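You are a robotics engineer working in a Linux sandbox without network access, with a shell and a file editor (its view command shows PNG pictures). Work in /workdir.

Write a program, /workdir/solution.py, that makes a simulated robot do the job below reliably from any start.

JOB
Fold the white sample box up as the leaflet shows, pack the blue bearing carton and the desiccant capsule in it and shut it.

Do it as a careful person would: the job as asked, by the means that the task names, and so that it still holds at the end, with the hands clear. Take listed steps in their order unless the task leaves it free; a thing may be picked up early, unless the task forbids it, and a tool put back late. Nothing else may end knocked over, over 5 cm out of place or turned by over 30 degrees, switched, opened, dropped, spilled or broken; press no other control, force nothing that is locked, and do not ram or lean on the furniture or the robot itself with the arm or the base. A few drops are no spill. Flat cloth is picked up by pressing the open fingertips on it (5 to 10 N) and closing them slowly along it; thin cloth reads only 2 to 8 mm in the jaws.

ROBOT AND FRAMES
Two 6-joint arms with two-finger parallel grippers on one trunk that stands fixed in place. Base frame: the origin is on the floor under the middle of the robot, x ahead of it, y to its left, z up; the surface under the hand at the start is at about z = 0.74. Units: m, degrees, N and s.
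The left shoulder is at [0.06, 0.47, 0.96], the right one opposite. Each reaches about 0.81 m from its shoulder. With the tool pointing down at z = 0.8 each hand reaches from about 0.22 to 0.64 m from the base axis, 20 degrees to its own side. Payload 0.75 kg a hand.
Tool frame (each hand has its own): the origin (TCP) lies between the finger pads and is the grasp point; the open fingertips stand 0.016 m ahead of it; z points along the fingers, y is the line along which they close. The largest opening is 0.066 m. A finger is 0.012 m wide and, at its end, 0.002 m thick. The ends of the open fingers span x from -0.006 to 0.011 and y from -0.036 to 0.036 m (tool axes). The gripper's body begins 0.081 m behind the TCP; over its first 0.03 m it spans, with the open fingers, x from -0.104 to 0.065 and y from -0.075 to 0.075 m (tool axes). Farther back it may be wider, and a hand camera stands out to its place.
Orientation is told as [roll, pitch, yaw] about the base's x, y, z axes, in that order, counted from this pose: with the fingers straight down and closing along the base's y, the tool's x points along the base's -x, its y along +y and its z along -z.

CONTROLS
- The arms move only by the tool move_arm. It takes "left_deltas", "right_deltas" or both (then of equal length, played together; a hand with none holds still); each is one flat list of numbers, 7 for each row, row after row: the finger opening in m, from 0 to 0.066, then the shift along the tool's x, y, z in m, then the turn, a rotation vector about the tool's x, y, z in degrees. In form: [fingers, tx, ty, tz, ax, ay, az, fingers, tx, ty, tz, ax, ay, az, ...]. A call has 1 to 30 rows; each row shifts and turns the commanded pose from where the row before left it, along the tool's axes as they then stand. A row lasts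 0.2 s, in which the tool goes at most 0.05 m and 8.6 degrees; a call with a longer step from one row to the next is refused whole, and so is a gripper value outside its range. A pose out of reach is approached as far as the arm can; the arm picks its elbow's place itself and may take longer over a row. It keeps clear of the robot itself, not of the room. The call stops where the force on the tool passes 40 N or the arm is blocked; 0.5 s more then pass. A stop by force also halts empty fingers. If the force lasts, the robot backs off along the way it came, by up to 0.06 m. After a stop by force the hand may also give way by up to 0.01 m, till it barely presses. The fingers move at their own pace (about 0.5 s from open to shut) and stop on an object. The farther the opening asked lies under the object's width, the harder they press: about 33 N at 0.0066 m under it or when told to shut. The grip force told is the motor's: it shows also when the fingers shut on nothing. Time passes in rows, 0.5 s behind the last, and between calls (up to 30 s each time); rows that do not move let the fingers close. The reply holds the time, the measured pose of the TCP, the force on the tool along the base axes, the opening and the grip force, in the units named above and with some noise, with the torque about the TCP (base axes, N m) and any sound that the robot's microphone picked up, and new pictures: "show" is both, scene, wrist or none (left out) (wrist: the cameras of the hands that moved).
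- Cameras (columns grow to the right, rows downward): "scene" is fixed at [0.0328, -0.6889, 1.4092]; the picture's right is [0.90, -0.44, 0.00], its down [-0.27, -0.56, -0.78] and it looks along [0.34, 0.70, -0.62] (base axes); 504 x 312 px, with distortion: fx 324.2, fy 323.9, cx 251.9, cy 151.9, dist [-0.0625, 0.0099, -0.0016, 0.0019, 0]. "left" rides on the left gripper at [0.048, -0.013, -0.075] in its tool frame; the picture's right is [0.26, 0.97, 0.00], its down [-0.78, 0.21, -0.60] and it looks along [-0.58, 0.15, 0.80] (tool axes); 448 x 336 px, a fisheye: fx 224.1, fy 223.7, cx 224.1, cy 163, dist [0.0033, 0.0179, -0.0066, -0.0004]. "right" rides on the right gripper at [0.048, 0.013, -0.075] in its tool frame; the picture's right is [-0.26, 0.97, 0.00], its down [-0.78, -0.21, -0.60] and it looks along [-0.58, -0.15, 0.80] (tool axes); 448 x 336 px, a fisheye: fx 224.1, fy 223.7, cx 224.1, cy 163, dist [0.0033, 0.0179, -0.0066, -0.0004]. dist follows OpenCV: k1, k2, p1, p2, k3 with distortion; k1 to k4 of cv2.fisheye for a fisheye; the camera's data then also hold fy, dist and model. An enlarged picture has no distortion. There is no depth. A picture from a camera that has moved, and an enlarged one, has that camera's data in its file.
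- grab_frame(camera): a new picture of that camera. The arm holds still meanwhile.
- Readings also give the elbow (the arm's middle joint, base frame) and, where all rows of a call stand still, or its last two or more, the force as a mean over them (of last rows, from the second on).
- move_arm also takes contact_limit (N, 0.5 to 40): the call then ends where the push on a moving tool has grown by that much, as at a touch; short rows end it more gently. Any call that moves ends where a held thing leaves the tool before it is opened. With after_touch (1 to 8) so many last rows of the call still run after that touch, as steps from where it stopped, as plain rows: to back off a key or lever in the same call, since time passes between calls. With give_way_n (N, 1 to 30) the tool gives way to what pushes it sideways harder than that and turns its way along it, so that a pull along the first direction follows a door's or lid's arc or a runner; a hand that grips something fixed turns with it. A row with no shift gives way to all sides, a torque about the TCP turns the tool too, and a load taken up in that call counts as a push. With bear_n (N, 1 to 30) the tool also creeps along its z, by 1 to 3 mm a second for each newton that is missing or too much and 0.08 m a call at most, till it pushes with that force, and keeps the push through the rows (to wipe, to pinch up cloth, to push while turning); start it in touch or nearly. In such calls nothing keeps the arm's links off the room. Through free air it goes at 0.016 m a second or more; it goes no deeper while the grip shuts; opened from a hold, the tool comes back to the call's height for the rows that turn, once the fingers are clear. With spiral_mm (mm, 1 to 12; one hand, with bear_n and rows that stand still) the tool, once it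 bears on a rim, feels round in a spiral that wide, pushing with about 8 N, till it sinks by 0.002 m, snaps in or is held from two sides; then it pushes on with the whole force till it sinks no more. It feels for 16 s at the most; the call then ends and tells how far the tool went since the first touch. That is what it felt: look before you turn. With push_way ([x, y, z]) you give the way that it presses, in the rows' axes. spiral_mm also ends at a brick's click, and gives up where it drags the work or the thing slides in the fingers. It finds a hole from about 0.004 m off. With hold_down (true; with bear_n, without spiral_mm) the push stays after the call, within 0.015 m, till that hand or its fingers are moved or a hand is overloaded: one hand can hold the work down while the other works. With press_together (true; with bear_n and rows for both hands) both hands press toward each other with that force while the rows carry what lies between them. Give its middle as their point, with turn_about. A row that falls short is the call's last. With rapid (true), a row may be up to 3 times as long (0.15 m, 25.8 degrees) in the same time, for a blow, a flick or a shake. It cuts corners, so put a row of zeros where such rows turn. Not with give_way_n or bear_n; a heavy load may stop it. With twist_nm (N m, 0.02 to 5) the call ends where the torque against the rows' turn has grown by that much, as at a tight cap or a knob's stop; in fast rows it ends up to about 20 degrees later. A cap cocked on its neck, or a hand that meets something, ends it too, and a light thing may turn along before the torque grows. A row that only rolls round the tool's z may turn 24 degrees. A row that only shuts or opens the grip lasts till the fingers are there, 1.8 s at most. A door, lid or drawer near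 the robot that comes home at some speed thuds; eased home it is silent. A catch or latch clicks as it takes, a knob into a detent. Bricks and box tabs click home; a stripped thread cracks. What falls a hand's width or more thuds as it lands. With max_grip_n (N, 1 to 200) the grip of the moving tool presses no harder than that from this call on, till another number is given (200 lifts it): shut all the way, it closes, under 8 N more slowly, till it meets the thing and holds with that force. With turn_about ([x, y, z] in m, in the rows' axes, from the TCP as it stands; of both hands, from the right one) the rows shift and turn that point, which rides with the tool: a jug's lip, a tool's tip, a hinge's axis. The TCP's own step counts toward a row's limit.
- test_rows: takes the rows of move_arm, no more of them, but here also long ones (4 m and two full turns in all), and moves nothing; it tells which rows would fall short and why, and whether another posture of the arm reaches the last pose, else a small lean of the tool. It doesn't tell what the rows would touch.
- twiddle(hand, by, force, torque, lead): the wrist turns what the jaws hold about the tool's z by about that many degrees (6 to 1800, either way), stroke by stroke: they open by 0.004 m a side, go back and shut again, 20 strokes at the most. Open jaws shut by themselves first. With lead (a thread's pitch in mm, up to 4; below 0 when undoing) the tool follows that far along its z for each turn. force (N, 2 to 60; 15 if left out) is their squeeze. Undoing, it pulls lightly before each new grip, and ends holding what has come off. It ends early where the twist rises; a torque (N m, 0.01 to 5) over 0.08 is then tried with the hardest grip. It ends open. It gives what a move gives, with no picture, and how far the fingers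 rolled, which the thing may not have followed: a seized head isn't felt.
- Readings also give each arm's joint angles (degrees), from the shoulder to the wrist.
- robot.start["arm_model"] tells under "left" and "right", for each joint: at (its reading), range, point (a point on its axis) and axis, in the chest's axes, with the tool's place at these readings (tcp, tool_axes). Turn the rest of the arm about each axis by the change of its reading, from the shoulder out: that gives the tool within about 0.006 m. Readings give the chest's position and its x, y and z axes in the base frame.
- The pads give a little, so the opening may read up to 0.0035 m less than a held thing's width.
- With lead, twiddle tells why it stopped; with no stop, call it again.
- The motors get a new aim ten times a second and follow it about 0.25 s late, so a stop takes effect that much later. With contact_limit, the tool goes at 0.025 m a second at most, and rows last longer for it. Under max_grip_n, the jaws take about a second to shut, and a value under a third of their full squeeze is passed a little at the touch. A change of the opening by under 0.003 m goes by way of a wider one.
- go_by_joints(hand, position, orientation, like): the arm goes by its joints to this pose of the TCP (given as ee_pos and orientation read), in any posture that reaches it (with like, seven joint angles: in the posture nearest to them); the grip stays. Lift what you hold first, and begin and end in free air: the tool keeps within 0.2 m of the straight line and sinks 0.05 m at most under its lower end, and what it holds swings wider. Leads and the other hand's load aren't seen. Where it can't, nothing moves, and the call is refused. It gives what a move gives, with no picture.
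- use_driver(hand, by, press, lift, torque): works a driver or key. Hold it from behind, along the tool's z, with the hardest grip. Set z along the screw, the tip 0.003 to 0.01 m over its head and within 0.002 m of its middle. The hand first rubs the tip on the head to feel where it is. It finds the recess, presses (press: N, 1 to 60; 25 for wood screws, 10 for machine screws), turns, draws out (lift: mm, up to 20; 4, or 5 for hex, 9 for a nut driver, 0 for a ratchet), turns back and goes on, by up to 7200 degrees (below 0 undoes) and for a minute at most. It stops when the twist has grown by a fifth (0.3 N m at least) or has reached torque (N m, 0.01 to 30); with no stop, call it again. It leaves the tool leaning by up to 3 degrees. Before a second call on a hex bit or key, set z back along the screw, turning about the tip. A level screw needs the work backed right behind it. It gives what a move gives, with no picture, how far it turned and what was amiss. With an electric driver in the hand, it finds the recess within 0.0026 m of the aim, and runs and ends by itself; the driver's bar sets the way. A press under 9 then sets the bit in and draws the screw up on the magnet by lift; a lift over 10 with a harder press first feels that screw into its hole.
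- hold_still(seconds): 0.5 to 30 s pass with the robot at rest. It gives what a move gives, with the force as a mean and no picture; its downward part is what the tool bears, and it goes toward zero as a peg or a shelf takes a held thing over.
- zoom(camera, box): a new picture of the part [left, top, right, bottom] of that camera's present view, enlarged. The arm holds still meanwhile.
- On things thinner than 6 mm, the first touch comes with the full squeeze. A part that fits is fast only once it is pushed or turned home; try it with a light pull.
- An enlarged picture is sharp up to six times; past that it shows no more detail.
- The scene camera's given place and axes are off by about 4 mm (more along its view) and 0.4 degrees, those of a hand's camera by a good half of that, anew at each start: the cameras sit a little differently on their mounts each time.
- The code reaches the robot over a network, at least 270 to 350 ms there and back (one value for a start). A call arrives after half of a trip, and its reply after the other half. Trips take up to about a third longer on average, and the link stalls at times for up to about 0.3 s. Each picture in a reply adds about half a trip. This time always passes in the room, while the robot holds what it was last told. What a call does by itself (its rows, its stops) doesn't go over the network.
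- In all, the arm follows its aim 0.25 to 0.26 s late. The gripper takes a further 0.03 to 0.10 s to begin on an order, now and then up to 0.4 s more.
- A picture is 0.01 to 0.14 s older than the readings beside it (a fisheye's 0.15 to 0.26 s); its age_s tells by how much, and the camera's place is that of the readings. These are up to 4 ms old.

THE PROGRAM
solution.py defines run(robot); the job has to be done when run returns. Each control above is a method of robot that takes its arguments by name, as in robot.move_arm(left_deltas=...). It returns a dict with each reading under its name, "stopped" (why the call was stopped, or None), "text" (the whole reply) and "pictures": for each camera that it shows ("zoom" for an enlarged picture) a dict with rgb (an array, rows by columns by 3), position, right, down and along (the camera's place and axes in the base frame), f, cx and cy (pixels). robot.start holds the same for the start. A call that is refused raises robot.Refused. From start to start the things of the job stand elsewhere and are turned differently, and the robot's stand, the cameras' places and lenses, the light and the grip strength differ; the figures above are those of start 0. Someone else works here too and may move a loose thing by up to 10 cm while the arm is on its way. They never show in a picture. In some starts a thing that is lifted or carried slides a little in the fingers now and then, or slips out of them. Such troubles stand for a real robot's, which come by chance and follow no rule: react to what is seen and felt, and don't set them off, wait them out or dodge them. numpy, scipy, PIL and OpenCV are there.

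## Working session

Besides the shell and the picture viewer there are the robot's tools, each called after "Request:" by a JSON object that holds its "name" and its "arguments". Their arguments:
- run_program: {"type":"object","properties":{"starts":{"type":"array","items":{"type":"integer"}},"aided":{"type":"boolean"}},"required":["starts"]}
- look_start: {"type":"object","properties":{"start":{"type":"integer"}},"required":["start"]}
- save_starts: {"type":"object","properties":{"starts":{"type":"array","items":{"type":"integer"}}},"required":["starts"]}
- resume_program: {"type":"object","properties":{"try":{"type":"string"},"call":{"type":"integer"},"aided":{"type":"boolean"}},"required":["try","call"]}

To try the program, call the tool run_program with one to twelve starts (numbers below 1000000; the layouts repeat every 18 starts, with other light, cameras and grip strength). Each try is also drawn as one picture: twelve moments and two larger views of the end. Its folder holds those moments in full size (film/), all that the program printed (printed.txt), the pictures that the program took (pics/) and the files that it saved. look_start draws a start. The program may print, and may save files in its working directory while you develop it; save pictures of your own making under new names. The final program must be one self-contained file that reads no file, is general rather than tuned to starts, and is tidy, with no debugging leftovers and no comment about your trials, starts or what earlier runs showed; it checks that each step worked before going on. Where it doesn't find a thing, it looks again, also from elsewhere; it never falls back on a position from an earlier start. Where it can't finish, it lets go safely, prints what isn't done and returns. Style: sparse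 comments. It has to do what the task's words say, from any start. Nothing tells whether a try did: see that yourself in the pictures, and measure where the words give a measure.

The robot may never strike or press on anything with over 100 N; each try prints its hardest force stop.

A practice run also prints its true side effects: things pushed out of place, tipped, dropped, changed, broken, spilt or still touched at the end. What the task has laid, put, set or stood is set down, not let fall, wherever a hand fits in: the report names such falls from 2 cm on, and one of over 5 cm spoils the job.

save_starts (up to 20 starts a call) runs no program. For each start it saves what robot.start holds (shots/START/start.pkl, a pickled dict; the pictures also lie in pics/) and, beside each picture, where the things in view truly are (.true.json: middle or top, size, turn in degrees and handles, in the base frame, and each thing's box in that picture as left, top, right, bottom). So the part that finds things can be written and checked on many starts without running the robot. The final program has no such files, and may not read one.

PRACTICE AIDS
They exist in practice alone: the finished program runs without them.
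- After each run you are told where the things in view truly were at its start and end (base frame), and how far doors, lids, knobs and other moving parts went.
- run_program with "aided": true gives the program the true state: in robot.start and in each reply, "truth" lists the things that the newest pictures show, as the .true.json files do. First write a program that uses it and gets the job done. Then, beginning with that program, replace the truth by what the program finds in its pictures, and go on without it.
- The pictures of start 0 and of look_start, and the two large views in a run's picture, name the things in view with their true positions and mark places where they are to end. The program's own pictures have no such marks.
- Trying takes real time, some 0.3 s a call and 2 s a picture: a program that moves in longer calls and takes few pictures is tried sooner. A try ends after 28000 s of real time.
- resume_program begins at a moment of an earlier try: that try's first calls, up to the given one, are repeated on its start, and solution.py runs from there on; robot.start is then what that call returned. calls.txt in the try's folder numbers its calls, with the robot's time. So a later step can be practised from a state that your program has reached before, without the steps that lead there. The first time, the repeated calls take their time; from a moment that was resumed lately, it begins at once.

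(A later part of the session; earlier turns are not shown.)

```bash
cd /workdir && cat src/00*.py src/20_model.py src/30_cam.py 2>/dev/null
```

```text
# ---------------------------------------------------------------- the blank
# Box frame: origin on the table under the middle of the floor panel, y toward the rolled front wall,
# x toward the "far" side wall. Outlines are in mm, anticlockwise.

HALF = 1.4 * MM


def mirrored(points):
    return [(-x, y) for x, y in points[::-1]]


def both_halves(points):
    return points + mirrored(points)


def make_panels():
    """name: (parent, point on the hinge, hinge axis, outline)"""
    panels = {
        "floor": (None, (0, 0), (1, 0), both_halves([(76.5, -81.6), (76.5, 81.6)])),
        "front": ("floor", (0, 81.6), (1, 0), both_halves([(76.5, 81.6), (77.8, 87.7), (77.8, 131.7), (73.6, 131.7)])),
        "top": ("front", (0, 130.7), (1, 0), both_halves([(73.6, 131.7), (73.5, 137.4)])),
        "inner": ("top", (0, 137.4), (1, 0), both_halves(
            [(73.5, 137.4), (70.7, 185.9), (59.7, 185.9), (57.5, 188.9), (26.6, 188.9), (24.2, 185.9)])),
        "back": ("floor", (0, -81.6), (-1, 0), both_halves([(72.4, -131.2), (76.2, -131.2), (76.2, -81.6)])),
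        "lid": ("back", (0, -130.7), (-1, 0), both_halves(
            [(67, -284.6), (72.4, -284.6), (72.4, -277.5), (72.4, -137.5), (72.4, -131.2)])),
        "flap": ("lid", (0, -283.6), (-1, 0), both_halves([(55.1, -324.7), (67, -284.6)])),
    }
    for side, s in (("far", 1), ("near", -1)):
        flip = list if s > 0 else mirrored
        panels[side] = ("floor", (76.5 * s, 0), (0, -s), flip(
            [(76.5, -79), (80.2, -79), (123.3, -79), (125.2, -79), (125.2, 79), (123.3, 79), (80.2, 79), (76.5, 79)]))
        panels[side + " front ear"] = (side, (0, 78.2), (1, 0), flip(
            [(80.2, 79), (123.3, 79), (123.3, 119.5), (113.4, 139.3), (80.2, 139.3)]))
        panels[side + " back ear"] = (side, (0, -78.2), (-1, 0), flip(
            [(80.2, -134.2), (113.3, -134.2), (123.3, -114.3), (123.3, -79), (80.2, -79)]))
        panels[side + " wing"] = ("lid", (71.9 * s, 0), (0, -s), flip(
            [(72.4, -277.5), (112.6, -261), (112.6, -181.8), (104.9, -166.2), (96.7, -153.5), (88, -144),
             (80, -138.7), (72.4, -137.5)]))
    return {name: (parent, vec(*pivot, 0) * MM, vec(*axis, 0), np.array(outline) * MM)
            for name, (parent, pivot, axis, outline) in panels.items()}


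PANELS = make_panels()
NAMES = list(PANELS)
HINGES = NAMES[1:]
SLOTS = [np.array([(a, 73.7), (a, 78.7), (b, 78.7), (b, 73.7)]) * MM for a, b in ((23.5, 60.6), (-60.6, -23.5))]


def within(outline, p):
    return cv2.pointPolygonTest((outline / MM).astype(np.float32), (float(p[0] / MM), float(p[1] / MM)), False) > 0


def sample_edges(step=4 * MM):
    """Points along all outlines: panel, place, outward normal, and the panel across a crease (-1 at a cut)."""
    found = []
    for k, name in enumerate(NAMES):
        for outline in [PANELS[name][3]] + (SLOTS if name == "floor" else []):
            for a, b in zip(outline, np.roll(outline, -1, 0)):
                length = np.linalg.norm(b - a)
                if length < 7 * MM:
                    continue
                along = (b - a) / length
                out = vec(along[1], -along[0])
                n = max(1, int((length - 3 * MM) / step))
                for s in (np.arange(n) + 0.5) / n * (length - 3 * MM) + 1.5 * MM:
                    p = a + s * along
                    across = [j for j, m in enumerate(NAMES) if j != k and within(PANELS[m][3], p + out * 0.6 * MM)]
                    found.append((k, [*p, 0], [*out, 0], across[0] if across else -1))
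    return [np.array(column) for column in zip(*found)]


EDGE_PANEL, EDGE_POINT, EDGE_OUT, EDGE_ACROSS = sample_edges()


class Box:
    """Place of the box on the table and the angle of each crease (degrees)."""

    def __init__(self, x=0.0, y=0.0, yaw=0.0, angles=None):
        self.x, self.y, self.yaw = x, y, yaw
        self.angles = dict.fromkeys(HINGES, 0.0) | (angles or {})

    def copy(self, angles=None):
        return Box(self.x, self.y, self.yaw, self.angles | (angles or {}))

    @property
    def R(self):
        return rz(self.yaw)

    def at(self, x, y, z):
        """A point given in mm in the box frame, in the base frame."""
        return vec(self.x, self.y, TABLE) + self.R @ vec(x, y, z) * MM

    def local(self, p):
        return self.R.T @ (p - vec(self.x, self.y, TABLE)) / MM

    def frames(self):
        """For each panel, what carries a point of the flat blank's mid-plane to the base frame."""
        frames = {"floor": (self.R, vec(self.x, self.y, TABLE + HALF))}
        for name in HINGES:
            parent, pivot, axis, _ = PANELS[name]
            R, t = frames[parent]
            turn = rotation(axis * self.angles[name] * DEG)
            frames[name] = (R @ turn, t + R @ (pivot - turn @ pivot))
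        return frames


# ---------------------------------------------------------------- cameras

class View:
    """A picture with its lens and the camera's pose (columns of R: right, down, along)."""

    def __init__(self, picture):
        self.rgb = np.asarray(picture["rgb"])
        self.size = vec(self.rgb.shape[1], self.rgb.shape[0])
        self.focal = vec(picture["f"], picture.get("fy", picture["f"]))
        self.centre = vec(picture["cx"], picture["cy"])
        self.model, self.dist = picture.get("model"), picture.get("dist")
        self.told_p = np.array(picture["position"], float)
        self.told_R = Rot.from_matrix(np.array([picture[k] for k in ("right", "down", "along")]).T).as_matrix()
        self.p, self.R = self.told_p, self.told_R
        self.hand = self.q = None
        self.white = cv2.GaussianBlur(self.rgb.min(2).astype(np.float32), (0, 0), 0.6)

    def lens(self, c):
        x, y, z = c[..., 0], c[..., 1], c[..., 2]
        if self.model == "fisheye":
            r = np.hypot(x, y) + 1e-12
            t = np.minimum(np.arctan2(r, z), 1.5)
            k, t2 = self.dist, t * t
            s = t * (1 + t2 * (k[0] + t2 * (k[1] + t2 * (k[2] + t2 * k[3])))) / r
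            a, b = x * s, y * s
        else:
            z = np.maximum(z, 1e-3)
            a, b = x / z, y / z
            if self.dist is not None:
                k1, k2, p1, p2, k3 = self.dist
                r2 = np.minimum(a * a + b * b, 2.0)
                g = 1 + r2 * (k1 + r2 * (k2 + r2 * k3))
                a, b = (a * g + 2 * p1 * a * b + p2 * (r2 + 2 * a * a),
                        b * g + p1 * (r2 + 2 * b * b) + 2 * p2 * a * b)
        return np.stack([a, b], -1) * self.focal + self.centre

    def project(self, points):
        return self.lens((points - self.p) @ self.R)

    def rays(self, pixels):
        d = (np.asarray(pixels, float).reshape(-1, 2) - self.centre) / self.focal
        if self.model == "fisheye":
            r = np.hypot(d[:, 0], d[:, 1]) + 1e-12
            t, k = r.copy(), self.dist
            for _ in range(8):
                t2 = t * t
                t = r / (1 + t2 * (k[0] + t2 * (k[1] + t2 * (k[2] + t2 * k[3]))))
            c = np.c_[d * (np.sin(t) / r)[:, None], np.cos(t)]
        else:
            if self.dist is not None:
                d = cv2.undistortPoints(d[:, None], np.eye(3), np.asarray(self.dist, float))[:, 0]
            c = np.c_[d, np.ones(len(d))]
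        return c @ self.R.T

    def on_plane(self, pixels, z):
        d = self.rays(pixels)
        return self.p + d * ((z - self.p[2]) / np.minimum(d[:, 2], -1e-3))[:, None]

    def shows(self, pixels, margin=3):
        ok = np.all((pixels > margin) & (pixels < self.size - 1 - margin), -1)
        if self.model == "fisheye":
            ok &= np.linalg.norm((pixels - self.centre) / self.focal, axis=-1) < 1.03
        return ok

    def sample(self, pixels, image=None):
        image = self.white if image is None else image
        return map_coordinates(image, [pixels[..., 1], pixels[..., 0]], order=1, mode="nearest")


def image_normals(view, points, along, outward):
    pixels = view.project(points)
    t = view.project(points + along * 1e-4) - pixels
    n = np.stack([t[:, 1], -t[:, 0]], 1) / (np.linalg.norm(t, axis=1)[:, None] + 1e-12)
    return pixels, n * np.where(((view.project(points + outward * 1e-4) - pixels) * n).sum(1) < 0, -1, 1)[:, None]


def steepest_fall(view, pixels, normals, reach):
    """Along each normal: offset of the steepest fall in whiteness, and the values before and behind it."""
    steps = np.arange(-reach - 3, reach + 3.01, 0.5)
    line = pixels[:, None] + steps[None, :, None] * normals[:, None]
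    value = view.sample(line)
    fall = value[:, :-4] - value[:, 4:]
    i, k = np.arange(len(pixels)), fall[:, 4:-4].argmax(1) + 4
    a, b, c = fall[i, k - 1], fall[i, k], fall[i, k + 1]
    offset = steps[k + 2] + 0.5 * np.clip(0.5 * (a - c) / np.minimum(a - 2 * b + c, -1e-6), -1, 1)
    ok = view.shows(line[:, 0]) & view.shows(line[:, -1]) & (b >= a) & (b >= c)
    return offset, value[i, k - 1], value[i, k + 7], b * ok


def jacobian(f, x, steps):
    base = f(x)
    return base, np.stack([(f(x + np.eye(len(x))[k] * s) - base) / s for k, s in enumerate(steps)], -1)


def flat_outline(box):
    cut = EDGE_ACROSS < 0
    R, t = box.frames()["floor"]
    return (EDGE_POINT[cut] + EZ * HALF) @ R.T + t, EDGE_OUT[cut] @ R.T


def outline_score(view, white, inner, outer):
    """How well bright card inside and darker table outside bear out an outline, given in camera axes."""
    a, b = view.lens(inner), view.lens(outer)
    ok = view.shows(a) & view.shows(b)
    a, b = [np.clip(np.rint(u), 0, view.size - 1).astype(int) for u in (a, b)]
    card, table = white[a[..., 1], a[..., 0]], white[b[..., 1], b[..., 0]]
    return (np.clip(card - table, -20, 40) * (ok & (table > 0.25 * card))).sum(-1)


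def locate_camera(view, box, spread):
    """Moves the view's pose onto the flat blank's outline; gives the information matrix of the fit, or None."""
    points, out = flat_outline(box)
    white = cv2.GaussianBlur(view.white, (0, 0), 1.5)
    inner, outer = [(points[::4] + out[::4] * d - view.p) @ view.R for d in (-6 * MM, 6 * MM)]
    grid, rolls = np.arange(-spread, spread + 0.1, 0.6), np.arange(-spread, spread + 0.1, 2.0)
    turns = Rot.from_rotvec(np.stack(np.meshgrid(grid, grid, rolls), -1).reshape(-1, 3) * DEG).as_matrix()
    view.R = view.R @ turns[outline_score(view, white, inner @ turns, outer @ turns).argmax()]
    p0, R0 = view.p, view.R
    weak = np.diag(1 / vec(*[0.03] * 3, *[0.2] * 3) ** 2)
    for reach in (8, 6, 4, 3, 2, 2, 2):
        pixels, normals = image_normals(view, points, np.cross(EZ, out), out)
        offset, card, table, fall = steepest_fall(view, pixels, normals, reach)
        ok = (fall > 12) & (table > 0.22 * card) & (card > 110)
        if ok.sum() < 80:
            return None
        P, n = points[ok], normals[ok]
        _, J = jacobian(lambda x: (view.lens((P - view.p - x[:3]) @ rotation(x[3:]) @ view.R) * n).sum(1),
                        np.zeros(6), [1e-5] * 6)
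        x, r = np.zeros(6), offset[ok]
        drift = np.r_[view.p - p0, rotvec(view.R @ R0.T)]
        for _ in range(6):
            w = 1 / (1 + ((r - J @ x) / max(0.4, reach / 5)) ** 2)
            info = (J.T * w) @ J
            x = np.linalg.solve(info + weak, (J.T * w) @ r - weak @ drift)
        view.p, view.R = view.p + x[:3], rotation(x[3:]) @ view.R
    return info if (np.abs(r - J @ x) < 0.6).sum() > max(80, 0.7 * len(r)) else None


def finger_outline(gap):
    """Points on the outline of the fingers' ends as the hand's camera sees it: place, direction, outward side."""
    lines = (((-0.8, 0, 16), (1, 0, 0), (0, -1, 0), np.linspace(2, 7.7, 8)),
             ((-0.8, 0, 16), (-0.352, 0.094, -1), (-1, -1, 0), np.linspace(3, 20, 10)),
             ((8.9, 2.7, 16), (0.205, 0.417, -1), (1, 0, 1), np.linspace(3, 20, 10)))
    found = [(((vec(*a) + vec(*d) * t) * MM + EY * gap / 2) * m, unit(d) * m, unit(out) * m)
             for m in (vec(1, 1, 1), vec(1, -1, 1)) for a, d, out, ts in lines for t in ts]
    return [np.array(column) for column in zip(*found)]


def locate_fingers(view):
    """Where the point between the open fingertips lies in the axes of the hand's camera, or None."""
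    p, R = forward(view.hand, view.q)[:2]
    eye = copy.copy(view)
    eye.p, eye.R = R.T @ (view.told_p - p), R.T @ view.told_R
    eye.white = 255 - cv2.GaussianBlur(view.rgb.max(2).astype(np.float32), (0, 0), 0.6)
    points, along, out = finger_outline(OPEN)
    normals = image_normals(eye, points, along, out)[1]
    grid = np.stack(np.meshgrid(*[np.arange(-9, 9.1) * MM] * 3), -1).reshape(-1, 3)
    u = eye.lens((points - eye.p - grid[:, None]) @ eye.R)
    eye.p = eye.p + grid[np.clip(eye.sample(u - 2 * normals) - eye.sample(u + 2 * normals), -10, 40).sum(1).argmax()]
    for reach in (3, 2, 2):
        offset, _, _, fall = steepest_fall(eye, eye.project(points), normals, reach)
        _, J = jacobian(lambda x: (eye.lens((points - eye.p - x) @ eye.R) * normals).sum(1), np.zeros(3), [1e-5] * 3)
        w = (fall > 15) / (1 + (offset / reach * 2) ** 2)
        eye.p = eye.p + np.linalg.solve((J.T * w) @ J + np.eye(3), (J.T * w) @ offset)
    return (TIP - eye.p) @ eye.R if ((fall > 15) & (np.abs(offset) < 0.6)).sum() >= 46 else None


class Calibration:
    """Offsets of the joints' readings and of the cameras' mounts, fitted to sightings of the flat blank."""

    ARM_PRIOR = np.r_[vec(1.5, 1, 1, 3, 2.5, 3) * DEG, [2.5 * MM] * 3, [0.3 * DEG] * 3]
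    PRIOR = np.r_[ARM_PRIOR, ARM_PRIOR, [7 * MM] * 3, [0.5 * DEG] * 3]
    FLOOR = np.diag(np.r_[[0.3 * MM] * 3, [0.04 * DEG] * 3] ** 2)

    def __init__(self):
        self.x = np.zeros(30)
        self.sightings, self.tips = [], []

    def part(self, hand, x=None):
        x = self.x if x is None else x
        return {"left": x[:12], "right": x[12:24], None: x[24:]}[hand]

    def offsets(self, hand):
        return self.part(hand)[:6]

    def camera(self, view, x=None):
        c = self.part(view.hand, x)
        if view.hand is None:
            return view.told_p + c[:3], rotation(c[3:]) @ view.told_R
        p0, R0 = forward(view.hand, view.q)[:2]
        p, R = forward(view.hand, view.q + c[:6])[:2]
        return p + R @ (R0.T @ (view.told_p - p0) + c[6:9]), R @ rotation(c[9:]) @ R0.T @ view.told_R

    def place(self, view):
        view.p, view.R = self.camera(view)
        return view

    def add(self, view, box, info):
        """Takes in a camera pose found against the box, and corrects the offsets and the box."""
        weight = np.linalg.cholesky(np.linalg.inv(np.linalg.inv(info + np.eye(6)) * 0.5 ** 2 + self.FLOOR)).T
        turn = np.kron(np.eye(2), box.R)
        self.sightings.append((view, box.local(view.p) * MM, box.R.T @ view.R, weight @ turn))
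        tip = locate_fingers(view) if view.hand else None
        if tip is not None:
            self.tips.append((view, tip))
        x = np.r_[self.x, box.x, box.y, box.yaw]
        for _ in range(3):
            r, J = jacobian(self.misfit, x, [1e-6] * 33)
            x = x - np.linalg.lstsq(J, r, rcond=None)[0]
        self.x, (box.x, box.y, box.yaw) = x[:30], x[30:]
        return np.abs(self.misfit(x)[-6:]).max()

    def misfit(self, x):
        box, out = Box(*x[30:]), [x[:30] / self.PRIOR]
        for view, tip in self.tips:
            p, R = self.camera(view, x[:30])
            tcp, axes = forward(view.hand, view.q + self.part(view.hand, x[:30])[:6])[:2]
            out.append(((tcp + axes @ TIP - p) @ R - tip) / (0.5 * MM))
        for view, seen_p, seen_R, weight in self.sightings:
            p, R = self.camera(view, x[:30])
            turn = cv2.Rodrigues(box.R.T @ R @ seen_R.T)[0][:, 0]
            out.append(weight @ np.r_[box.local(p) * MM - seen_p, turn])
        return np.concatenate(out)
```

```bash
cd /workdir && cat src/35_hand.py src/50_track.py my/data.py my/t.py
```

```text
# ---------------------------------------------------------------- the shape of the arms

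def block(x0, x1, y0, y1, z0, z1):
    return np.array([(x, y, z) for x in (x0, x1) for y in (y0, y1) for z in (z0, z1)], float)


FINGER = np.array([(x, y, z) for z, xs, ys in ((16, (-1, 8.8), (0, 2.5)), (-41, (-24, 24), (4, 25)),
                                               (-51, (-25, 25), (4.5, 25.5))) for x in xs for y in ys])
FINGER_ROOT = block(-20, 20, 5, 25.5, -81, -51)
BODY = [np.r_[block(-20, 20, -76, 76, -104, -76), block(-34, 34, -20, 20, -104, -98)],
        block(-24, 24, -22, 22, -160, -104),
        block(-24, 24, -32, 32, -225, -160),
        np.r_[block(-107, -100, -22, 22, -122, -95), block(-70, -62, -22, 22, -138, -113)],
        block(-70, -24, -12, 12, -138, -122)]
LENS = block(38, 64, -13, 13, -92, -66)


def hand_parts(hand, gap):
    """Convex pieces of a hand in its tool frame; the first two are the fingers."""
    sides = [(part + EY * gap / MM / 2) * vec(1, s, 1) for part in (FINGER, FINGER_ROOT) for s in (1, -1)]
    return [part * MM for part in sides + BODY + [LENS + EY * (13 if hand == "right" else -13)]]


def arm_parts(hand, q, gap):
    p, R, axes, points = forward(hand, q)
    parts = [part @ R.T + p for part in hand_parts(hand, gap)]
    for a, b in ((points[2], points[3]), (points[1], points[2])):
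        along = unit(b - a)
        frame = np.array([along, axes[1], np.cross(along, axes[1])])
        parts.append(block(-0.03, np.linalg.norm(b - a) + 0.02, -0.04, 0.04, -0.035, 0.035) @ frame + a)
    return parts




# ---------------------------------------------------------------- following the box

def panel_map():
    """The index of the panel at each square mm of the flat blank, -1 beside it."""
    labels = np.full((540, 280), -1, np.int32)
    for k, name in enumerate(NAMES):
        cv2.fillPoly(labels, [np.rint((PANELS[name][3] / MM + MAP_ORIGIN) * 8).astype(np.int32)], k, shift=3)
    return labels


MAP_ORIGIN = vec(140, 335)
PANEL_MAP = panel_map()
PLATE = block(-0.1, PLATE_EDGE, -0.7, 0.7, 0.8, PLATE_TOP)
WAYS = 16


def panel_hits(eye, targets, R, t):
    """For each panel and each ray from the eye to a target: how far behind the target it is hit (inf: not at all)."""
    start = np.einsum("kj,kji->ki", eye - t, R)
    rays = (targets - eye) @ R
    share = -start[:, 2:] / (rays[..., 2] + 1e-12)
    x, y = [np.clip((start[:, i:i + 1] + share * rays[..., i]) / MM + MAP_ORIGIN[i] + 0.5, 0, PANEL_MAP.shape[1 - i] - 1)
            .astype(int) for i in (0, 1)]
    hit = (PANEL_MAP[y, x] == np.arange(len(R))[:, None]) & (share > 0)
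    return np.where(hit, (share - 1) * np.linalg.norm(targets - eye, axis=1), np.inf)


def stacked(box):
    frames = box.frames()
    return [np.array([frames[name][i] for name in NAMES]) for i in (0, 1)]


def carried(R, t, panel, points):
    return np.einsum("nij,nj->ni", R[panel], points) + t[panel]


class Edges:
    """A view's evidence for edges that lead from white card to something darker or browner, by place and direction."""

    def __init__(self, view):
        self.view = view
        red, _, blue = cv2.GaussianBlur(np.log(view.rgb.astype(np.float32) + 15), (0, 0), 0.8).transpose(2, 0, 1)
        self.slopes = [cv2.Sobel(image, -1, *order, scale=1 / 8) for image in (-blue, red - blue) for order in ((1, 0), (0, 1))]
        self.clear = self.unhidden()
        self.fine = np.array([self.strength(self.slopes, cos(a), sin(a)) for a in np.arange(WAYS) * 360 / WAYS], np.float32)
        self.maps = {}

    def unhidden(self):
        view = self.view
        mask = np.zeros(view.rgb.shape[:2], np.uint8)
        for part in view.arms + [PLATE]:
            points = (part[:, None, None] + (part[None, :, None] - part[:, None, None]) * np.linspace(0, 0.5, 6)[:, None])
            local = (points.reshape(-1, 3) - view.p) @ view.R
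            local = local[local[:, 2] > 0.15 * np.linalg.norm(local, axis=1)]
            if len(local) > 2:
                cv2.fillConvexPoly(mask, cv2.convexHull(np.rint(view.lens(local)).astype(np.int32)), 1)
        grid = np.stack(np.meshgrid(*map(np.arange, view.size)), -1)
        return view.shows(grid) & ~cv2.dilate(mask, np.ones((7, 7))).astype(bool)

    @staticmethod
    def strength(slopes, x, y):
        dark, brown = slopes[0] * x + slopes[1] * y, slopes[2] * x + slopes[3] * y
        aside = np.abs(slopes[0] * y - slopes[1] * x), np.abs(slopes[2] * y - slopes[3] * x)
        level = np.maximum(np.maximum(dark, -0.5 * dark) - 0.6 * aside[0], 0) / 0.05
        level = np.maximum(level * np.clip(1 + brown / 0.04, 0.3, 1), (brown - 0.6 * aside[1]) / 0.04)
        return level ** 2 / (1 + level ** 2)

    def map(self, slack):
        """The evidence within slack pixels, less what is to be had by chance thereabouts."""
        if slack not in self.maps:
            size = 2 * slack + 1
            wide = [cv2.GaussianBlur(cv2.dilate(m, cv2.getStructuringElement(cv2.MORPH_ELLIPSE, (size, size))), (0, 0), 0.3 + slack / 2)
                    for m in self.fine]
            self.maps[slack] = np.array([(m - 0.15 - 0.6 * cv2.blur(m, (8 * slack + 15,) * 2)) * self.clear for m in wide], np.float32)
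        return self.maps[slack]

    def outline(self, R, t):
        """The box's edges in sight: panel, place on the flat blank, pixel, and the direction away from the white."""
        view, k = self.view, EDGE_PANEL
        point, normal, out = carried(R, t, k, EDGE_POINT), R[k, :, 2], carried(R, 0 * t, k, EDGE_OUT)
        ray = point - view.p
        distance = np.linalg.norm(ray, axis=1)[:, None]
        ray /= distance
        face = -np.sign((ray * normal).sum(1))[:, None]
        aside = np.cross(np.cross(normal, out), ray) * face
        aside /= np.linalg.norm(aside, axis=1)[:, None] + 1e-9
        margin = aside * (HALF + 2 * distance / view.focal[0])
        hits = panel_hits(view.p, np.r_[point - margin, point + margin], R, t).reshape(len(R), 2, -1)
        i, cut = np.arange(len(k)), EDGE_ACROSS < 0
        hits[k, :, i] = np.inf
        seen = (hits.min((0, 1)) > -2 * MM) & (cut | np.isinf(hits[EDGE_ACROSS, 1, i]))
        flutes = seen & cut & ((ray * out).sum(1) < -0.3) & np.isfinite(hits[:, 1].min(0))
        local = np.where(cut[:, None], face * EZ, np.einsum("nj,nji->ni", aside, R[k])) * HALF
        panel = np.r_[k[seen], k[flutes]]
        local = np.r_[(EDGE_POINT + local)[seen], (EDGE_POINT - local)[flutes]]
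        along = np.cross(aside, ray)
        pixels, normals = image_normals(view, carried(R, t, panel, local), np.r_[along[seen], along[flutes]],
                                        np.r_[aside[seen], -aside[flutes]])
        return panel, local, pixels, normals

    def evidence(self, pixels, normals, slack):
        way = np.rint(np.arctan2(normals[..., 1], normals[..., 0]) / (2 * np.pi) * WAYS).astype(int) % WAYS
        u = np.clip(np.rint(pixels), 0, self.view.size - 1).astype(int)
        return self.map(slack)[way, u[..., 1], u[..., 0]]
import sys,pickle,glob,time,numpy as np
exec(''.join(open(f).read() for f in sorted(glob.glob('/workdir/src/*.py'))),globals())
np.set_printoptions(suppress=True,precision=2,linewidth=200)
SHORT={'front':'F','top':'T','inner':'I','back':'B','lid':'L','flap':'Fl','far':'far','near':'near','far front ear':'fFE','near front ear':'nFE','far back ear':'fBE','near back ear':'nBE','far wing':'fW','near wing':'nW'}
def mkview(d):
    pic=dict(rgb=d['rgb'],f=d['focal'][0],fy=d['focal'][1],cx=d['centre'][0],cy=d['centre'][1],model=d['model'],dist=d['dist'],position=d['told_p'],right=d['told_R'][:,0],down=d['told_R'][:,1],along=d['told_R'][:,2])
    v=View(pic); v.__dict__.update(d); return v
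def mkbox(d): return Box(d['x'],d['y'],d['yaw'],dict(d['angles']))
def load(f):
    d=pickle.load(open(f,'rb')); d['views']=[mkview(v) for v in d['views']]; d['truth']=mkbox(d['truth']); d['file']=f
    if 'prior' in d: d['prior']=mkbox(d['prior'])
    return d
def looks(*runs,kind='track'):
    for r in runs:
        for f in sorted(glob.glob(f'/workdir/runs/{r}*/look_*.pkl')):
            if pickle.load(open(f,'rb'))['kind']==kind: yield load(f)
def tile(ims,cols,w=448,h=336,out='/workdir/my/m.png'):
    rows=(len(ims)+cols-1)//cols; M=np.zeros((rows*h,cols*w,3),np.uint8)
    for k,(l,im) in enumerate(ims):
        s=min(w/im.shape[1],h/im.shape[0]); im=cv2.resize(im[...,::-1],None,fx=s,fy=s,interpolation=cv2.INTER_AREA)[:h,:w]; r,c=divmod(k,cols)
        M[r*h:r*h+im.shape[0],c*w:c*w+im.shape[1]]=im; cv2.putText(M,l,(c*w+3,r*h+14),0,0.45,(0,0,255),1,cv2.LINE_AA)
    cv2.imwrite(out,M)
def name(d): return d['file'].split('/')[-2][:3]+'.'+d['file'].split('start')[-1].replace('/look_0',':')[:-4]
exec(open('/workdir/my/data.py').read())
L={name(d):d for d in looks('078','088')}
ims=[]
for n in sys.argv[1:]:
    d=L[n]; R,t=stacked(d['truth'])
    for v in d['views']:
        if d['held'].get(v.hand): continue
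        t0=time.time(); e=Edges(v); e.map(0); t1=time.time(); k,l,u,nn=e.outline(R,t); t2=time.time(); s=e.evidence(u,nn,1)
        im=cv2.resize(np.where(e.clear[...,None],v.rgb,v.rgb*np.array([.6,.6,1])).astype(np.uint8),None,fx=2,fy=2,interpolation=cv2.INTER_CUBIC)
        for p,q,w in zip(u,nn,s):
            if w!=0: cv2.line(im,tuple(np.rint((p*2+.5)*8).astype(int)),tuple(np.rint((p*2+.5+q*3)*8).astype(int)),(0,160,0) if w>.1 else (255,0,0),1,cv2.LINE_AA,3)
        ims.append((n,im)); print(n,v.hand,len(u),(s!=0).sum(),s.sum().round(),round(t1-t0,3),round(t2-t1,4))
tile(ims,2,896,640)
```

```bash
cd /workdir && cat src/10_kin.py src/40_robot.py src/70_plan.py
```

```text
"""Fold the sample box as its leaflet shows, pack the carton and the capsule, and shut it."""
import copy
import re

import cv2
import numpy as np
from scipy.ndimage import map_coordinates
from scipy.spatial.transform import Rotation as Rot

MM = 0.001
DEG = np.pi / 180
TABLE = 0.74
PLATE_EDGE, PLATE_TOP = 0.18, 0.833
OPEN = 0.066
HANDS = ("left", "right")
TIP = np.array([3.8, 0, 16.0]) * MM
EX, EY, EZ = np.eye(3)


class Trouble(Exception):
    pass


# ---------------------------------------------------------------- geometry

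def vec(*v):
    return np.array(v, float)


def unit(v):
    return np.asarray(v, float) / (np.linalg.norm(v) + 1e-12)


def rx(a):
    c, s = np.cos(a), np.sin(a)
    return np.array([[1, 0, 0], [0, c, -s], [0, s, c]])


def ry(a):
    c, s = np.cos(a), np.sin(a)
    return np.array([[c, 0, s], [0, 1, 0], [-s, 0, c]])


def rz(a):
    c, s = np.cos(a), np.sin(a)
    return np.array([[c, -s, 0], [s, c, 0], [0, 0, 1]])


def rotation(v):
    return cv2.Rodrigues(np.asarray(v, float))[0]


def rotvec(R):
    return Rot.from_matrix(R).as_rotvec()


def wrap(a, period=2 * np.pi):
    return (a + period / 2) % period - period / 2


DOWN = np.diag([-1.0, 1.0, -1.0])


def aim(yaw, lean_x=0.0, lean_y=0.0):
    """Tool axes: turned by yaw, the fingers then swung toward +x and +y (all in degrees)."""
    return rotation(vec(lean_y, -lean_x, 0) * DEG) @ rz(yaw * DEG) @ DOWN


# ---------------------------------------------------------------- arm kinematics

UPPER, FORE, WRIST = np.hypot(0.06, 0.3), 0.3, 0.2
UPPER_BEND = np.arctan2(0.06, 0.3)
LINK_TO_TOOL = np.array([[0, 0, 1.0], [0, 1, 0], [-1, 0, 0]])
SHOULDER = {"left": vec(0.06, 0.47, 0.96), "right": vec(0.06, -0.47, 0.96)}
JOINT_RANGE = np.array([[-170, 170], [-100, 66], [17, 174], [-170, 170], [6, 122], [-170, 170]]) * DEG


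def forward(hand, q):
    """TCP, tool axes, and the axis and a point of each joint."""
    A = rz(q[0])
    shoulder = SHOULDER[hand]
    elbow = shoulder + (A @ ry(q[1] + UPPER_BEND))[:, 2] * UPPER
    B = A @ ry(q[1] + q[2] - np.pi / 2)
    wrist = elbow + B[:, 0] * FORE
    C = B @ rx(q[3])
    D = C @ ry(q[4])
    axes = np.array([A[:, 2], A[:, 1], A[:, 1], B[:, 0], C[:, 1], D[:, 0]])
    points = np.array([shoulder, shoulder, elbow, wrist, wrist, wrist])
    return wrist + D[:, 0] * WRIST, D @ rx(q[5]) @ LINK_TO_TOOL, axes, points


def inverse(hand, p, R):
    """Joint angles with the elbow up; the arm is stretched toward a pose that is too far."""
    d = p - R[:, 2] * WRIST - SHOULDER[hand]
    heading, out = np.arctan2(d[1], d[0]), np.hypot(d[0], d[1])
    span = np.clip(np.hypot(out, d[2]), 0.05, UPPER + FORE - 1e-6)
    lift = np.arctan2(out, d[2]) - np.arccos((UPPER ** 2 + span ** 2 - FORE ** 2) / (2 * UPPER * span)) - UPPER_BEND
    bend = np.pi - np.arccos((UPPER ** 2 + FORE ** 2 - span ** 2) / (2 * UPPER * FORE)) + UPPER_BEND
    M = (rz(heading) @ ry(lift + bend - np.pi / 2)).T @ R @ LINK_TO_TOOL.T
    return vec(heading, lift, bend, np.arctan2(M[1, 0], -M[2, 0]), np.arccos(np.clip(M[0, 0], -1, 1)),
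               np.arctan2(M[0, 1], M[0, 2]))


def in_range(q):
    return bool(np.all(q >= JOINT_RANGE[:, 0]) and np.all(q <= JOINT_RANGE[:, 1]))


# ---------------------------------------------------------------- moving the arms

PLAY = vec(0.08, 0.7, 0.45, 0.15, 0.25, 0.22) * DEG
SAG = vec(0, 1.1, 0.4, 0.25, 0.2, -0.05) * DEG
STIFFNESS = vec(45, 230, 200, 12, 37, 10)


class Pose:
    """Where the point between the fingertips is to be, the tool's axes, the opening and the push (N)."""

    def __init__(self, p, R, gap, force=(0, 0, 0)):
        self.p, self.R, self.gap, self.force = np.array(p, float), R, gap, np.array(force, float)

    def but(self, **changes):
        return Pose(**(vars(self) | changes))

    def shifted(self, d):
        return self.but(p=self.p + d)

    def toward(self, other, t):
        return Pose(self.p + (other.p - self.p) * t, rotation(rotvec(other.R @ self.R.T) * t) @ self.R,
                    other.gap, self.force + (other.force - self.force) * t)


class Arm:
    """Turns true poses into rows, allowing for the readings' offsets and the joints' play and softness."""

    def __init__(self, hand, calibration, reply):
        self.hand, self.calibration = hand, calibration
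        self.read(reply)
        self.sag = SAG.copy()

    def read(self, reply):
        h = self.hand
        R = Rot.from_euler("xyz", reply[h + "_orientation"], degrees=True).as_matrix() @ DOWN
        self.q, self.readings = inverse(h, np.array(reply[h + "_ee_pos"]), R), reply[h + "_joint angles"]
        self.gap, self.force = reply[h + "_finger_gap"], np.array(reply[h + "_ft_force"])

    def resync(self, commanded):
        self.commanded = commanded
        self.lag = np.zeros(6)
        self.wanted = self.q
        self.goal = self.pose

    @property
    def pose(self):
        p, R = forward(self.hand, self.q + self.calibration.offsets(self.hand))[:2]
        return Pose(p + R @ TIP, R, self.gap)

    def joints(self, pose):
        return inverse(self.hand, pose.p - pose.R @ TIP, pose.R) - self.calibration.offsets(self.hand)

    def reaches(self, pose):
        return in_range(self.joints(pose))

    def row(self, pose):
        q = self.joints(pose)
        self.lag = np.clip(self.lag + 3 * (q - self.wanted), -PLAY, PLAY)
        _, _, axes, points = forward(self.hand, q)
        give = np.cross(axes, pose.p - points) @ pose.force / STIFFNESS
        p, R = forward(self.hand, q + self.lag - self.sag + give)[:2]
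        p0, R0 = self.commanded
        shift, turn = R0.T @ (p - p0), rotvec(R0.T @ R)
        scale = min(1.0, 0.048 / (np.linalg.norm(shift) + 1e-9), 8.4 * DEG / (np.linalg.norm(turn) + 1e-9))
        shift, turn = shift * scale, turn * scale
        self.commanded, self.wanted, self.goal = (p0 + R0 @ shift, R0 @ rotation(turn)), q, pose
        return [float(v) for v in (np.clip(pose.gap, 0, OPEN), *shift, *turn / DEG)]

    def learn(self):
        """After a move through free air: takes up a share of what the joints fell short by."""
        self.sag += 0.4 * np.clip(self.q - self.wanted, -0.6 * DEG, 0.6 * DEG)


class Rig:
    def __init__(self, robot):
        self.robot = robot
        self.calibration = Calibration()
        self.arms = {h: Arm(h, self.calibration, robot.start) for h in HANDS}
        self.left, self.right = self.arms["left"], self.arms["right"]
        self.clicks = 0
        self.anchor()

    def anchor(self):
        """Commands the poses that the arms stand in; at the start and after a stop it is not known what they aim at."""
        for h, arm in self.arms.items():
            p, R = forward(h, arm.q - arm.sag)[:2]
            try:
                self.take(self.robot.go_by_joints(hand=h, position=p.tolist(), like=list(arm.readings),
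                                                  orientation=Rot.from_matrix(R @ DOWN).as_euler("xyz", degrees=True).tolist()))
            except self.robot.Refused:
                p, R = forward(h, arm.q)[:2]
            arm.resync((p, R))

    def take(self, reply):
        self.clicks += str(reply.get("heard")).count("click")
        for arm in self.arms.values():
            arm.read(reply)
        return reply

    def move(self, step=30.0, turn=7.0, rest=0, free=False, grip=None, carrying=False, **paths):
        """Takes each named hand through its poses, by at most step mm and turn degrees a row."""
        paths = {h: path if isinstance(path, list) else [path] for h, path in paths.items()}
        plan, last = [], {h: self.arms[h].goal for h in paths}
        for k in range(max(map(len, paths.values()))):
            legs = {h: (last[h], path[min(k, len(path) - 1)]) for h, path in paths.items()}
            n = int(np.ceil(max(max(np.linalg.norm(b.p - a.p) / MM / step, np.linalg.norm(b.force - a.force) / 4,
                                    np.linalg.norm(rotvec(b.R @ a.R.T)) / DEG / turn, 0.5)
                                for a, b in legs.values()) - 1e-6))
            plan += [{h: a.toward(b, (i + 1) / n) for h, (a, b) in legs.items()} for i in range(n)]
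            last = plan[-1]
        plan += [last] * rest
        for poses in plan:
            for h, pose in poses.items():
                if not self.arms[h].reaches(pose):
                    raise Trouble(f"the {h} hand cannot reach {pose.p.round(3)}")
        while plan:
            plan = plan[self.play(plan[:30], grip, carrying):]
        if free:
            for h in paths:
                self.arms[h].learn()

    def play(self, plan, grip, carrying):
        """One call to the robot; gives the number of rows that were done."""
        goals = {h: arm.goal for h, arm in self.arms.items()}
        call = {h + "_deltas": sum((self.arms[h].row(poses[h]) for poses in plan), []) for h in plan[0]}
        reply = self.take(self.robot.move_arm(**call, **({"max_grip_n": grip} if grip else {})))
        stopped = reply["stopped"]
        if stopped:
            self.anchor()
            if carrying or "left the tool" not in stopped:
                raise Trouble(stopped)
            # Card that eases off the fingers counts as a lost hold, and the stop takes the push off both hands.
            row = re.search(r"row (\d+)", stopped)
            done = int(np.clip(int(row[1]), 1, len(plan))) if row else len(plan)
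            self.move(step=5, **(goals | plan[done - 1]))
            return done
        for h in plan[0]:
            if f"{h} hand out of reach" in reply["text"]:
                self.anchor()
                raise Trouble(f"the {h} hand fell short")
        return len(plan)

    def view(self, camera, window=None):
        """A new picture, or an enlarged part of it, with its camera where the calibration puts it."""
        if window is None:
            view = View(self.robot.grab_frame(camera=camera)["pictures"][camera])
        else:
            view = View(self.robot.zoom(camera=camera, box=[int(v) for v in window])["pictures"]["zoom"])
        if camera in HANDS:
            view.hand, view.q = camera, self.arms[camera].q
        view.arms = [part for h, arm in self.arms.items()
                     for part in arm_parts(h, arm.q + self.calibration.offsets(h), arm.gap)]
        return self.calibration.place(view)



# ---------------------------------------------------------------- the job, step by step

WORK_Y = -0.073
PLACES = {"carton": -38, "capsule": 17}
GRIP_LEAN, GRIP_HEIGHT = 28, 8


class Unfinished(Exception):
    pass


class Job(Folder):
    def __init__(self, robot):
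        super().__init__(robot)
        self.scene = View(robot.start["pictures"]["scene"])
        self.items = {}

    # ------------------------------------------------------------ seeing

    def scene_view(self):
        corners = np.array([self.box.at(x, y, z) for x in (-150, 150) for y in (-340, 200) for z in (0, 110)])
        pixels = self.scene.project(corners)
        return self.rig.view("scene", np.clip(np.r_[pixels.min(0), pixels.max(0)], 0, np.tile(self.scene.size - 1, 2)))

    def viewpoint(self, hand):
        if hand == "left":
            return Pose((0.265, WORK_Y + 0.11, TABLE + 0.16), aim(0, -20, -22), OPEN)
        raised = self.box.angles["back"] + self.box.angles["lid"] > 15
        return Pose((0.265, WORK_Y - 0.12 - 0.08 * raised, TABLE + 0.16 + 0.09 * raised), aim(0, -20, 18), OPEN)

    def look(self, *hinges):
        """Finds the box anew, and the angles of these creases; a hand that holds it stays where it is."""
        for hand, arm in self.rig.arms.items():
            if not arm.goal.force.any():
                pose = self.viewpoint(hand)
                if np.linalg.norm(pose.p - arm.goal.p) > 0.02:
                    self.go(hand, pose, height=(pose.p[2] - TABLE) / MM)
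        views = [self.scene_view(), self.rig.view("left"), self.rig.view("right")]
        self.box = track(self.box, views, hinges)

    def survey(self):
        """Looks at the flat blank from several sides to learn where the cameras and the fingers truly are."""
        rig = self.rig
        for hand in HANDS:
            self.stand_by(hand)
        calibration = rig.calibration
        calibration.sightings, calibration.tips = [], []
        self.box = find_blank([rig.view("scene")])

        def sight(view, spread):
            info = locate_camera(view, self.box, spread)
            misfit = None if info is None else calibration.add(view, self.box, info)
            self.note(f"sight {misfit}")

        sight(self.scene_view(), 2)
        for hand in ("right", "left"):
            s = OWN_SIDE[hand]
            middle = vec((self.box.x + 0.35) / 2, self.box.y / 2, TABLE)
            poses = [Pose(middle + vec(x, s * y, z) * MM, aim(-s * yaw, lean_x, -s * lean_y), OPEN)
                     for x, y, z, yaw, lean_x, lean_y in SURVEY]
            for k, pose in enumerate(poses + [self.viewpoint(hand)]):
                if rig.arms[hand].reaches(pose):
                    rig.move(free=True, rest=1, **{hand: pose})
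                    sight(rig.view(hand), 2 if k else 8)
            self.stand_by(hand)
        self.surveyed()

    # ------------------------------------------------------------ trying till it holds

    def let_go(self, hand):
        """Takes the push off a hand and draws it back along its fingers."""
        arm = self.rig.arms[hand]
        here = arm.pose
        here.gap = min(OPEN, here.gap + 0.015) if here.gap > 0.001 else 0
        if here.p[2] < TABLE + 0.25:
            back = here.shifted(-here.R[:, 2] * 0.045 + EZ * 0.005)
            self.move(hand, [here, back, back.shifted(EZ * 0.03)], step=12)

    def release(self, hand):
        here = self.rig.arms[hand].goal
        if here.force.any():
            here = here.but(force=np.zeros(3))
            self.move(hand, [here, here.shifted(EZ * 0.02)], step=8)

    def back_off(self):
        for _ in range(3):
            try:
                for hand in HANDS:
                    self.let_go(hand)
                return
            except Trouble:
                pass

    def achieve(self, what, done, act, check, tries=4, enough=None):
        """Acts and checks, again and again till the step is done."""
        for _ in range(tries):
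            if done():
                return
            try:
                act()
            except Trouble as trouble:
                print(f"trying to {what}: {trouble}")
                self.back_off()
            check()
            self.note("after " + what)
        if not (enough or done)():
            raise Unfinished(what)

    def bend(self, what, hinges, least, act, enough=None, tries=4, also=()):
        def reached(angle):
            return lambda: sum(self.box.angles[h] for h in hinges) >= angle

        self.achieve(what, reached(least), act, lambda: self.look(*hinges, *also), tries, reached(enough or least))

    def bring(self, x, within=6):
        """Gets the box to where the hands have room for the next step."""
        def near(times):
            return lambda: (abs(self.box.x - x) < within * times * MM and abs(self.box.y - WORK_Y) < 16 * times * MM
                            and abs(self.box.yaw / DEG) < 4.5 * times)

        def slide():
            for hand in HANDS:
                self.release(hand)
            (self.pull if self.box.angles["inner"] > 80 else self.drag)(x, WORK_Y, 0)

        self.achieve("slide the box into place", near(1), slide, self.look, 5, near(2))

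    # ------------------------------------------------------------ the carton and the capsule

    def grip(self, x, y, z, yaw, gap):
        return Pose((x, y, TABLE + z * MM), rz(yaw * DEG) @ aim(90, 0, -GRIP_LEAN), gap * MM)

    def grip_yaw(self, name):
        """The turn of the jaws that suits the thing, the arm's reach and the other thing."""
        x, y, yaw = self.items[name]
        turns = np.arange(-90, 41, 10.0) if name == "capsule" else wrap(yaw / DEG, 90) + vec(-90, 0, 90)

        def cost(turn):
            pose = self.grip(x, y, GRIP_HEIGHT, turn, 66)
            q = self.rig.left.joints(pose)
            margin = np.minimum(q - JOINT_RANGE[:, 0], JOINT_RANGE[:, 1] - q).min() / DEG
            room = min([np.linalg.norm(pose.p[:2] + s * 0.04 * pose.R[:2, 1] - other[:2]) / MM
                        for n, other in self.items.items() if n != name for s in (1, -1)] + [55])
            corners = (np.vstack(hand_parts("left", OPEN)) - TIP) @ pose.R.T + pose.p
            headroom = np.maximum(corners[:, 0] - PLATE_EDGE, corners[:, 2] - PLATE_TOP).min() / MM
            return abs(turn + 5) + 20 * max(0, 8 - margin) + 5 * (55 - room) + 10 * max(0, 20 - headroom)

        return min(turns, key=cost)

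    def pick(self, name):
        """Homes in on the thing from above, looking again till it stays put; gives the turn of the jaws."""
        width = ITEM_WIDTH[name]
        for _ in range(5):
            aimed, turn = self.items[name], self.grip_yaw(name)
            self.go("left", self.grip(*aimed[:2], 62, turn, 66), height=100)
            seen = locate_item(name, self.rig.view("left"), aimed)
            if seen is None:
                raise Trouble(f"the {name} is not where it was")
            self.items[name] = seen
            if np.linalg.norm((seen - aimed)[:2]) < 0.006 and abs(self.grip_yaw(name) - turn) < 12:
                break
        else:
            raise Trouble(f"the {name} does not stay put")
        turn, gap = self.grip_yaw(name), min(66, width + 20)
        self.move("left", [self.grip(*seen[:2], z, turn, gap) for z in (40, GRIP_HEIGHT)], step=8, rest=1)
        self.move("left", self.grip(*seen[:2], GRIP_HEIGHT, turn, 0), rest=2)
        self.check_hold(name)
        return turn

    def check_hold(self, name):
        if abs(self.rig.left.gap / MM - ITEM_WIDTH[name] + 1) > 5:
            raise Trouble(f"the {name} is not square in the fingers")

    def carry(self, name, route, floor, yaw):
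        """Takes a thing along a route of (x, y, height in mm) and sets it down at the end of it."""
        turn = self.pick(name)
        (x, y, _), z = route[-1], GRIP_HEIGHT + floor
        start = self.items[name][:2]
        route = [(min(start[0], route[0][0]), max(start[1], route[0][1]), 27)] + route + [(x, y, floor + 12)]
        self.move("left", [self.grip(*start, GRIP_HEIGHT + 27, turn, 0)] +
                  [self.grip(*p, GRIP_HEIGHT + h, yaw, 0) for *p, h in route], step=15, turn=5, carrying=True)
        self.check_hold(name)
        self.move("left", self.grip(x, y, z - 1, yaw, 0), step=4, rest=2, carrying=True)
        gap = ITEM_WIDTH[name] + 11
        self.move("left", [self.grip(x, y, z, yaw, gap)] * 3 + [self.grip(x, y, 70, yaw, gap)], step=10)
        self.items[name] = vec(x, y, yaw * DEG)

    def find_items(self):
        """Looks the table over for both things, from more places if need be."""
        self.items, self.table_views = {}, [self.rig.view("scene")]
        for x, y, lean in ((0.3, 0.17, -10), (0.3, 0.02, -20), (0.3, 0.3, 0), (0.22, 0.17, 0)):
            self.go("left", Pose((x, y, TABLE + 0.21), aim(0, -12, lean), OPEN), height=180)
            self.table_views.insert(0, self.rig.view("left"))
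            for name in PLACES:
                seen = spot_item(name, self.table_views)
                if seen is not None:
                    self.items[name] = seen
            if len(self.items) == len(PLACES):
                return
        raise Unfinished("find the " + " and the ".join(n for n in PLACES if n not in self.items))

    def in_the_way(self, p):
        return p[1] < 0.165 or (abs(p[0] - 0.345) < 0.072 and p[1] < 0.3)

    def park(self, name):
        others = [p[:2] for n, p in self.items.items() if n != name]
        spots = [vec(x, y) for y in np.arange(0.19, 0.36, 0.02) for x in np.arange(0.25, 0.54, 0.01)]
        spots = [p for p in spots if not any(self.in_the_way(p + d) for d in ((0.012, -0.012), (-0.012, -0.012)))
                 and all(np.linalg.norm(p - other) > 0.085 for other in others)]
        spots.sort(key=lambda p: np.linalg.norm((p - (0.43, 0.19)) * (1, 2)))
        spot = next((p for p in spots if bare_table(p, self.table_views, self.items[name])), None)
        if spot is None:
            raise Unfinished(f"find room for the {name}")
        self.carry(name, [(*spot, 27)], 0, 0)

    def clear_table(self):
        self.stand_by("right")
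        self.find_items()
        for name in sorted(PLACES, key=lambda n: -self.items[n][1]):
            self.achieve(f"move the {name} aside", lambda: not self.in_the_way(self.items[name]),
                         lambda: self.park(name), self.find_items)

    def packed(self, name):
        x, y, _ = self.box.local(vec(*self.items[name][:2], TABLE))
        reach = ITEM_WIDTH[name] / 2
        return abs(x) + reach < 62 and -78 < y - reach and y + reach < 52

    def pack(self):
        def put(name):
            route = [(*self.box.at(0, y, 0)[:2], h) for y, h in ((150, 27), (128, 62), (min(PLACES[name] + 40, 20), 62), (PLACES[name], 45))]
            self.carry(name, route, 2.8, self.box.yaw / DEG)

        def check():
            self.look()
            self.find_items()

        self.find_items()
        for name in PLACES:
            self.achieve(f"pack the {name}", lambda: self.packed(name), lambda: put(name), check)

    # ------------------------------------------------------------ the leaflet's steps

    def sides_up(self):
        for side in ("near", "far"):
            self.bend(f"crease the {side} side", [side], 6.5, lambda: (self.bring(0.343, 8), self.crease_side(side)), tries=6)
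        for side, x in (("far", 0.338), ("near", 0.372)):
            self.bend(f"raise the {side} side", [side], 82, lambda: (self.bring(x), self.raise_side(side)), 76)

    def hold_floor(self, hand):
        spot, R = ((0, -45, 3), aim(0, 0, 30)) if hand == "right" else ((0, 20, 3), aim(90, 0, -20))
        if not self.rig.arms[hand].goal.force.any():
            self.hold(hand, self.at(spot, R, force=(0, 0, -HOLD)))

    def ears_in(self, end):
        hand, holder = HANDS if end == "front" else HANDS[::-1]
        self.release(hand)
        for side in SIDES:
            self.bend(f"fold the {side} {end} ear", [f"{side} {end} ear"], 78,
                      lambda: (self.hold_floor(holder), self.fold_ear(hand, side, end)), 70, also=[side] * (end == "front"))

    def front_up(self):
        for side in ("near", "far"):
            self.bend(f"straighten the {side} side", [side], 83,
                      lambda: (self.hold_floor("right"), self.straighten_side("left", side, 35)), 76, 2)
        self.bend("lift the front edge", ["front", "top", "inner"], 14,
                  lambda: (self.hold_floor("right"), self.prise("front")), tries=6)
        self.bend("raise the front wall", ["front"], 33,
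                  lambda: (self.hold_floor("right"), self.raise_front()), also=["top", "inner"])

    def front_rolled(self):
        def seated():
            angles = self.box.angles
            return self.rig.clicks >= 2 and angles["front"] > 84 and abs(angles["top"] + angles["inner"] - 180) < 10

        def roll():
            self.hold_floor("right")
            if self.box.angles["front"] < 80:
                self.roll_front()
            else:
                self.go("left", self.at((0, 68, 66), aim(0), 34), height=70)
            self.pinch_front()
            self.seat_tabs()

        self.rig.clicks = 0
        self.achieve("roll the front wall till its tabs click", seated, roll, lambda: self.look("front", "top", "inner"))

    def back_up(self):
        self.release("right")
        self.bend("lift the lid's edge", ["back", "lid"], 7, lambda: (self.hold_floor("left"), self.prise("back")), tries=6)
        self.bend("raise the back wall", ["back", "lid"], 30, lambda: (self.hold_floor("left"), self.raise_back()))

    def lid_folded(self):
        lid = ["back", "lid"]
        for side in SIDES:
            wing = [side + " wing"]
            self.bend(f"fold the {side} wing", wing, 50,
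                      lambda: (self.bring(0.353), self.hold_floor("left"), self.fold_wing(side)), also=lid)
            self.bend(f"fold the {side} wing in", wing, 87,
                      lambda: (self.bring(0.353), self.hold_floor("left"), self.flatten_wing(side)), 84, also=lid)
        self.bend("fold the flap", ["flap"], 42, lambda: (self.hold_floor("left"), self.fold_flap()), also=lid)

    def shut(self):
        def flush():
            return self.box.angles["back"] > 82 and self.box.angles["back"] + self.box.angles["lid"] > 175

        def close():
            self.lower_lid()
            self.tuck_flap()
            self.press_lid()

        self.achieve("shut the lid", flush, close, lambda: self.look("back", "lid", "flap"))

    def steps(self):
        return [
            ("survey", self.survey),
            ("clear", self.clear_table),
            ("place", lambda: (self.look(), self.bring(0.345, 15), self.survey())),
            ("sides", self.sides_up),
            ("front ears", lambda: (self.bring(0.345), self.ears_in("front"))),
            ("front", self.front_up),
            ("rolled", self.front_rolled),
            ("back ears", lambda: (self.bring(0.353), self.ears_in("back"))),
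            ("back", self.back_up),
            ("lid", self.lid_folded),
            ("packed", lambda: (self.release("left"), self.pack())),
            ("shut", self.shut),
        ]


SURVEY = [(-20, 50, 160, 0, 0, 20), (-50, 100, 130, 50, -10, 10), (-20, 30, 130, -30, 15, 25),
          (10, 20, 110, 60, -25, 25), (-20, 100, 140, 20, 22, -5)]
ITEM_WIDTH = {"carton": 53, "capsule": 37}
```

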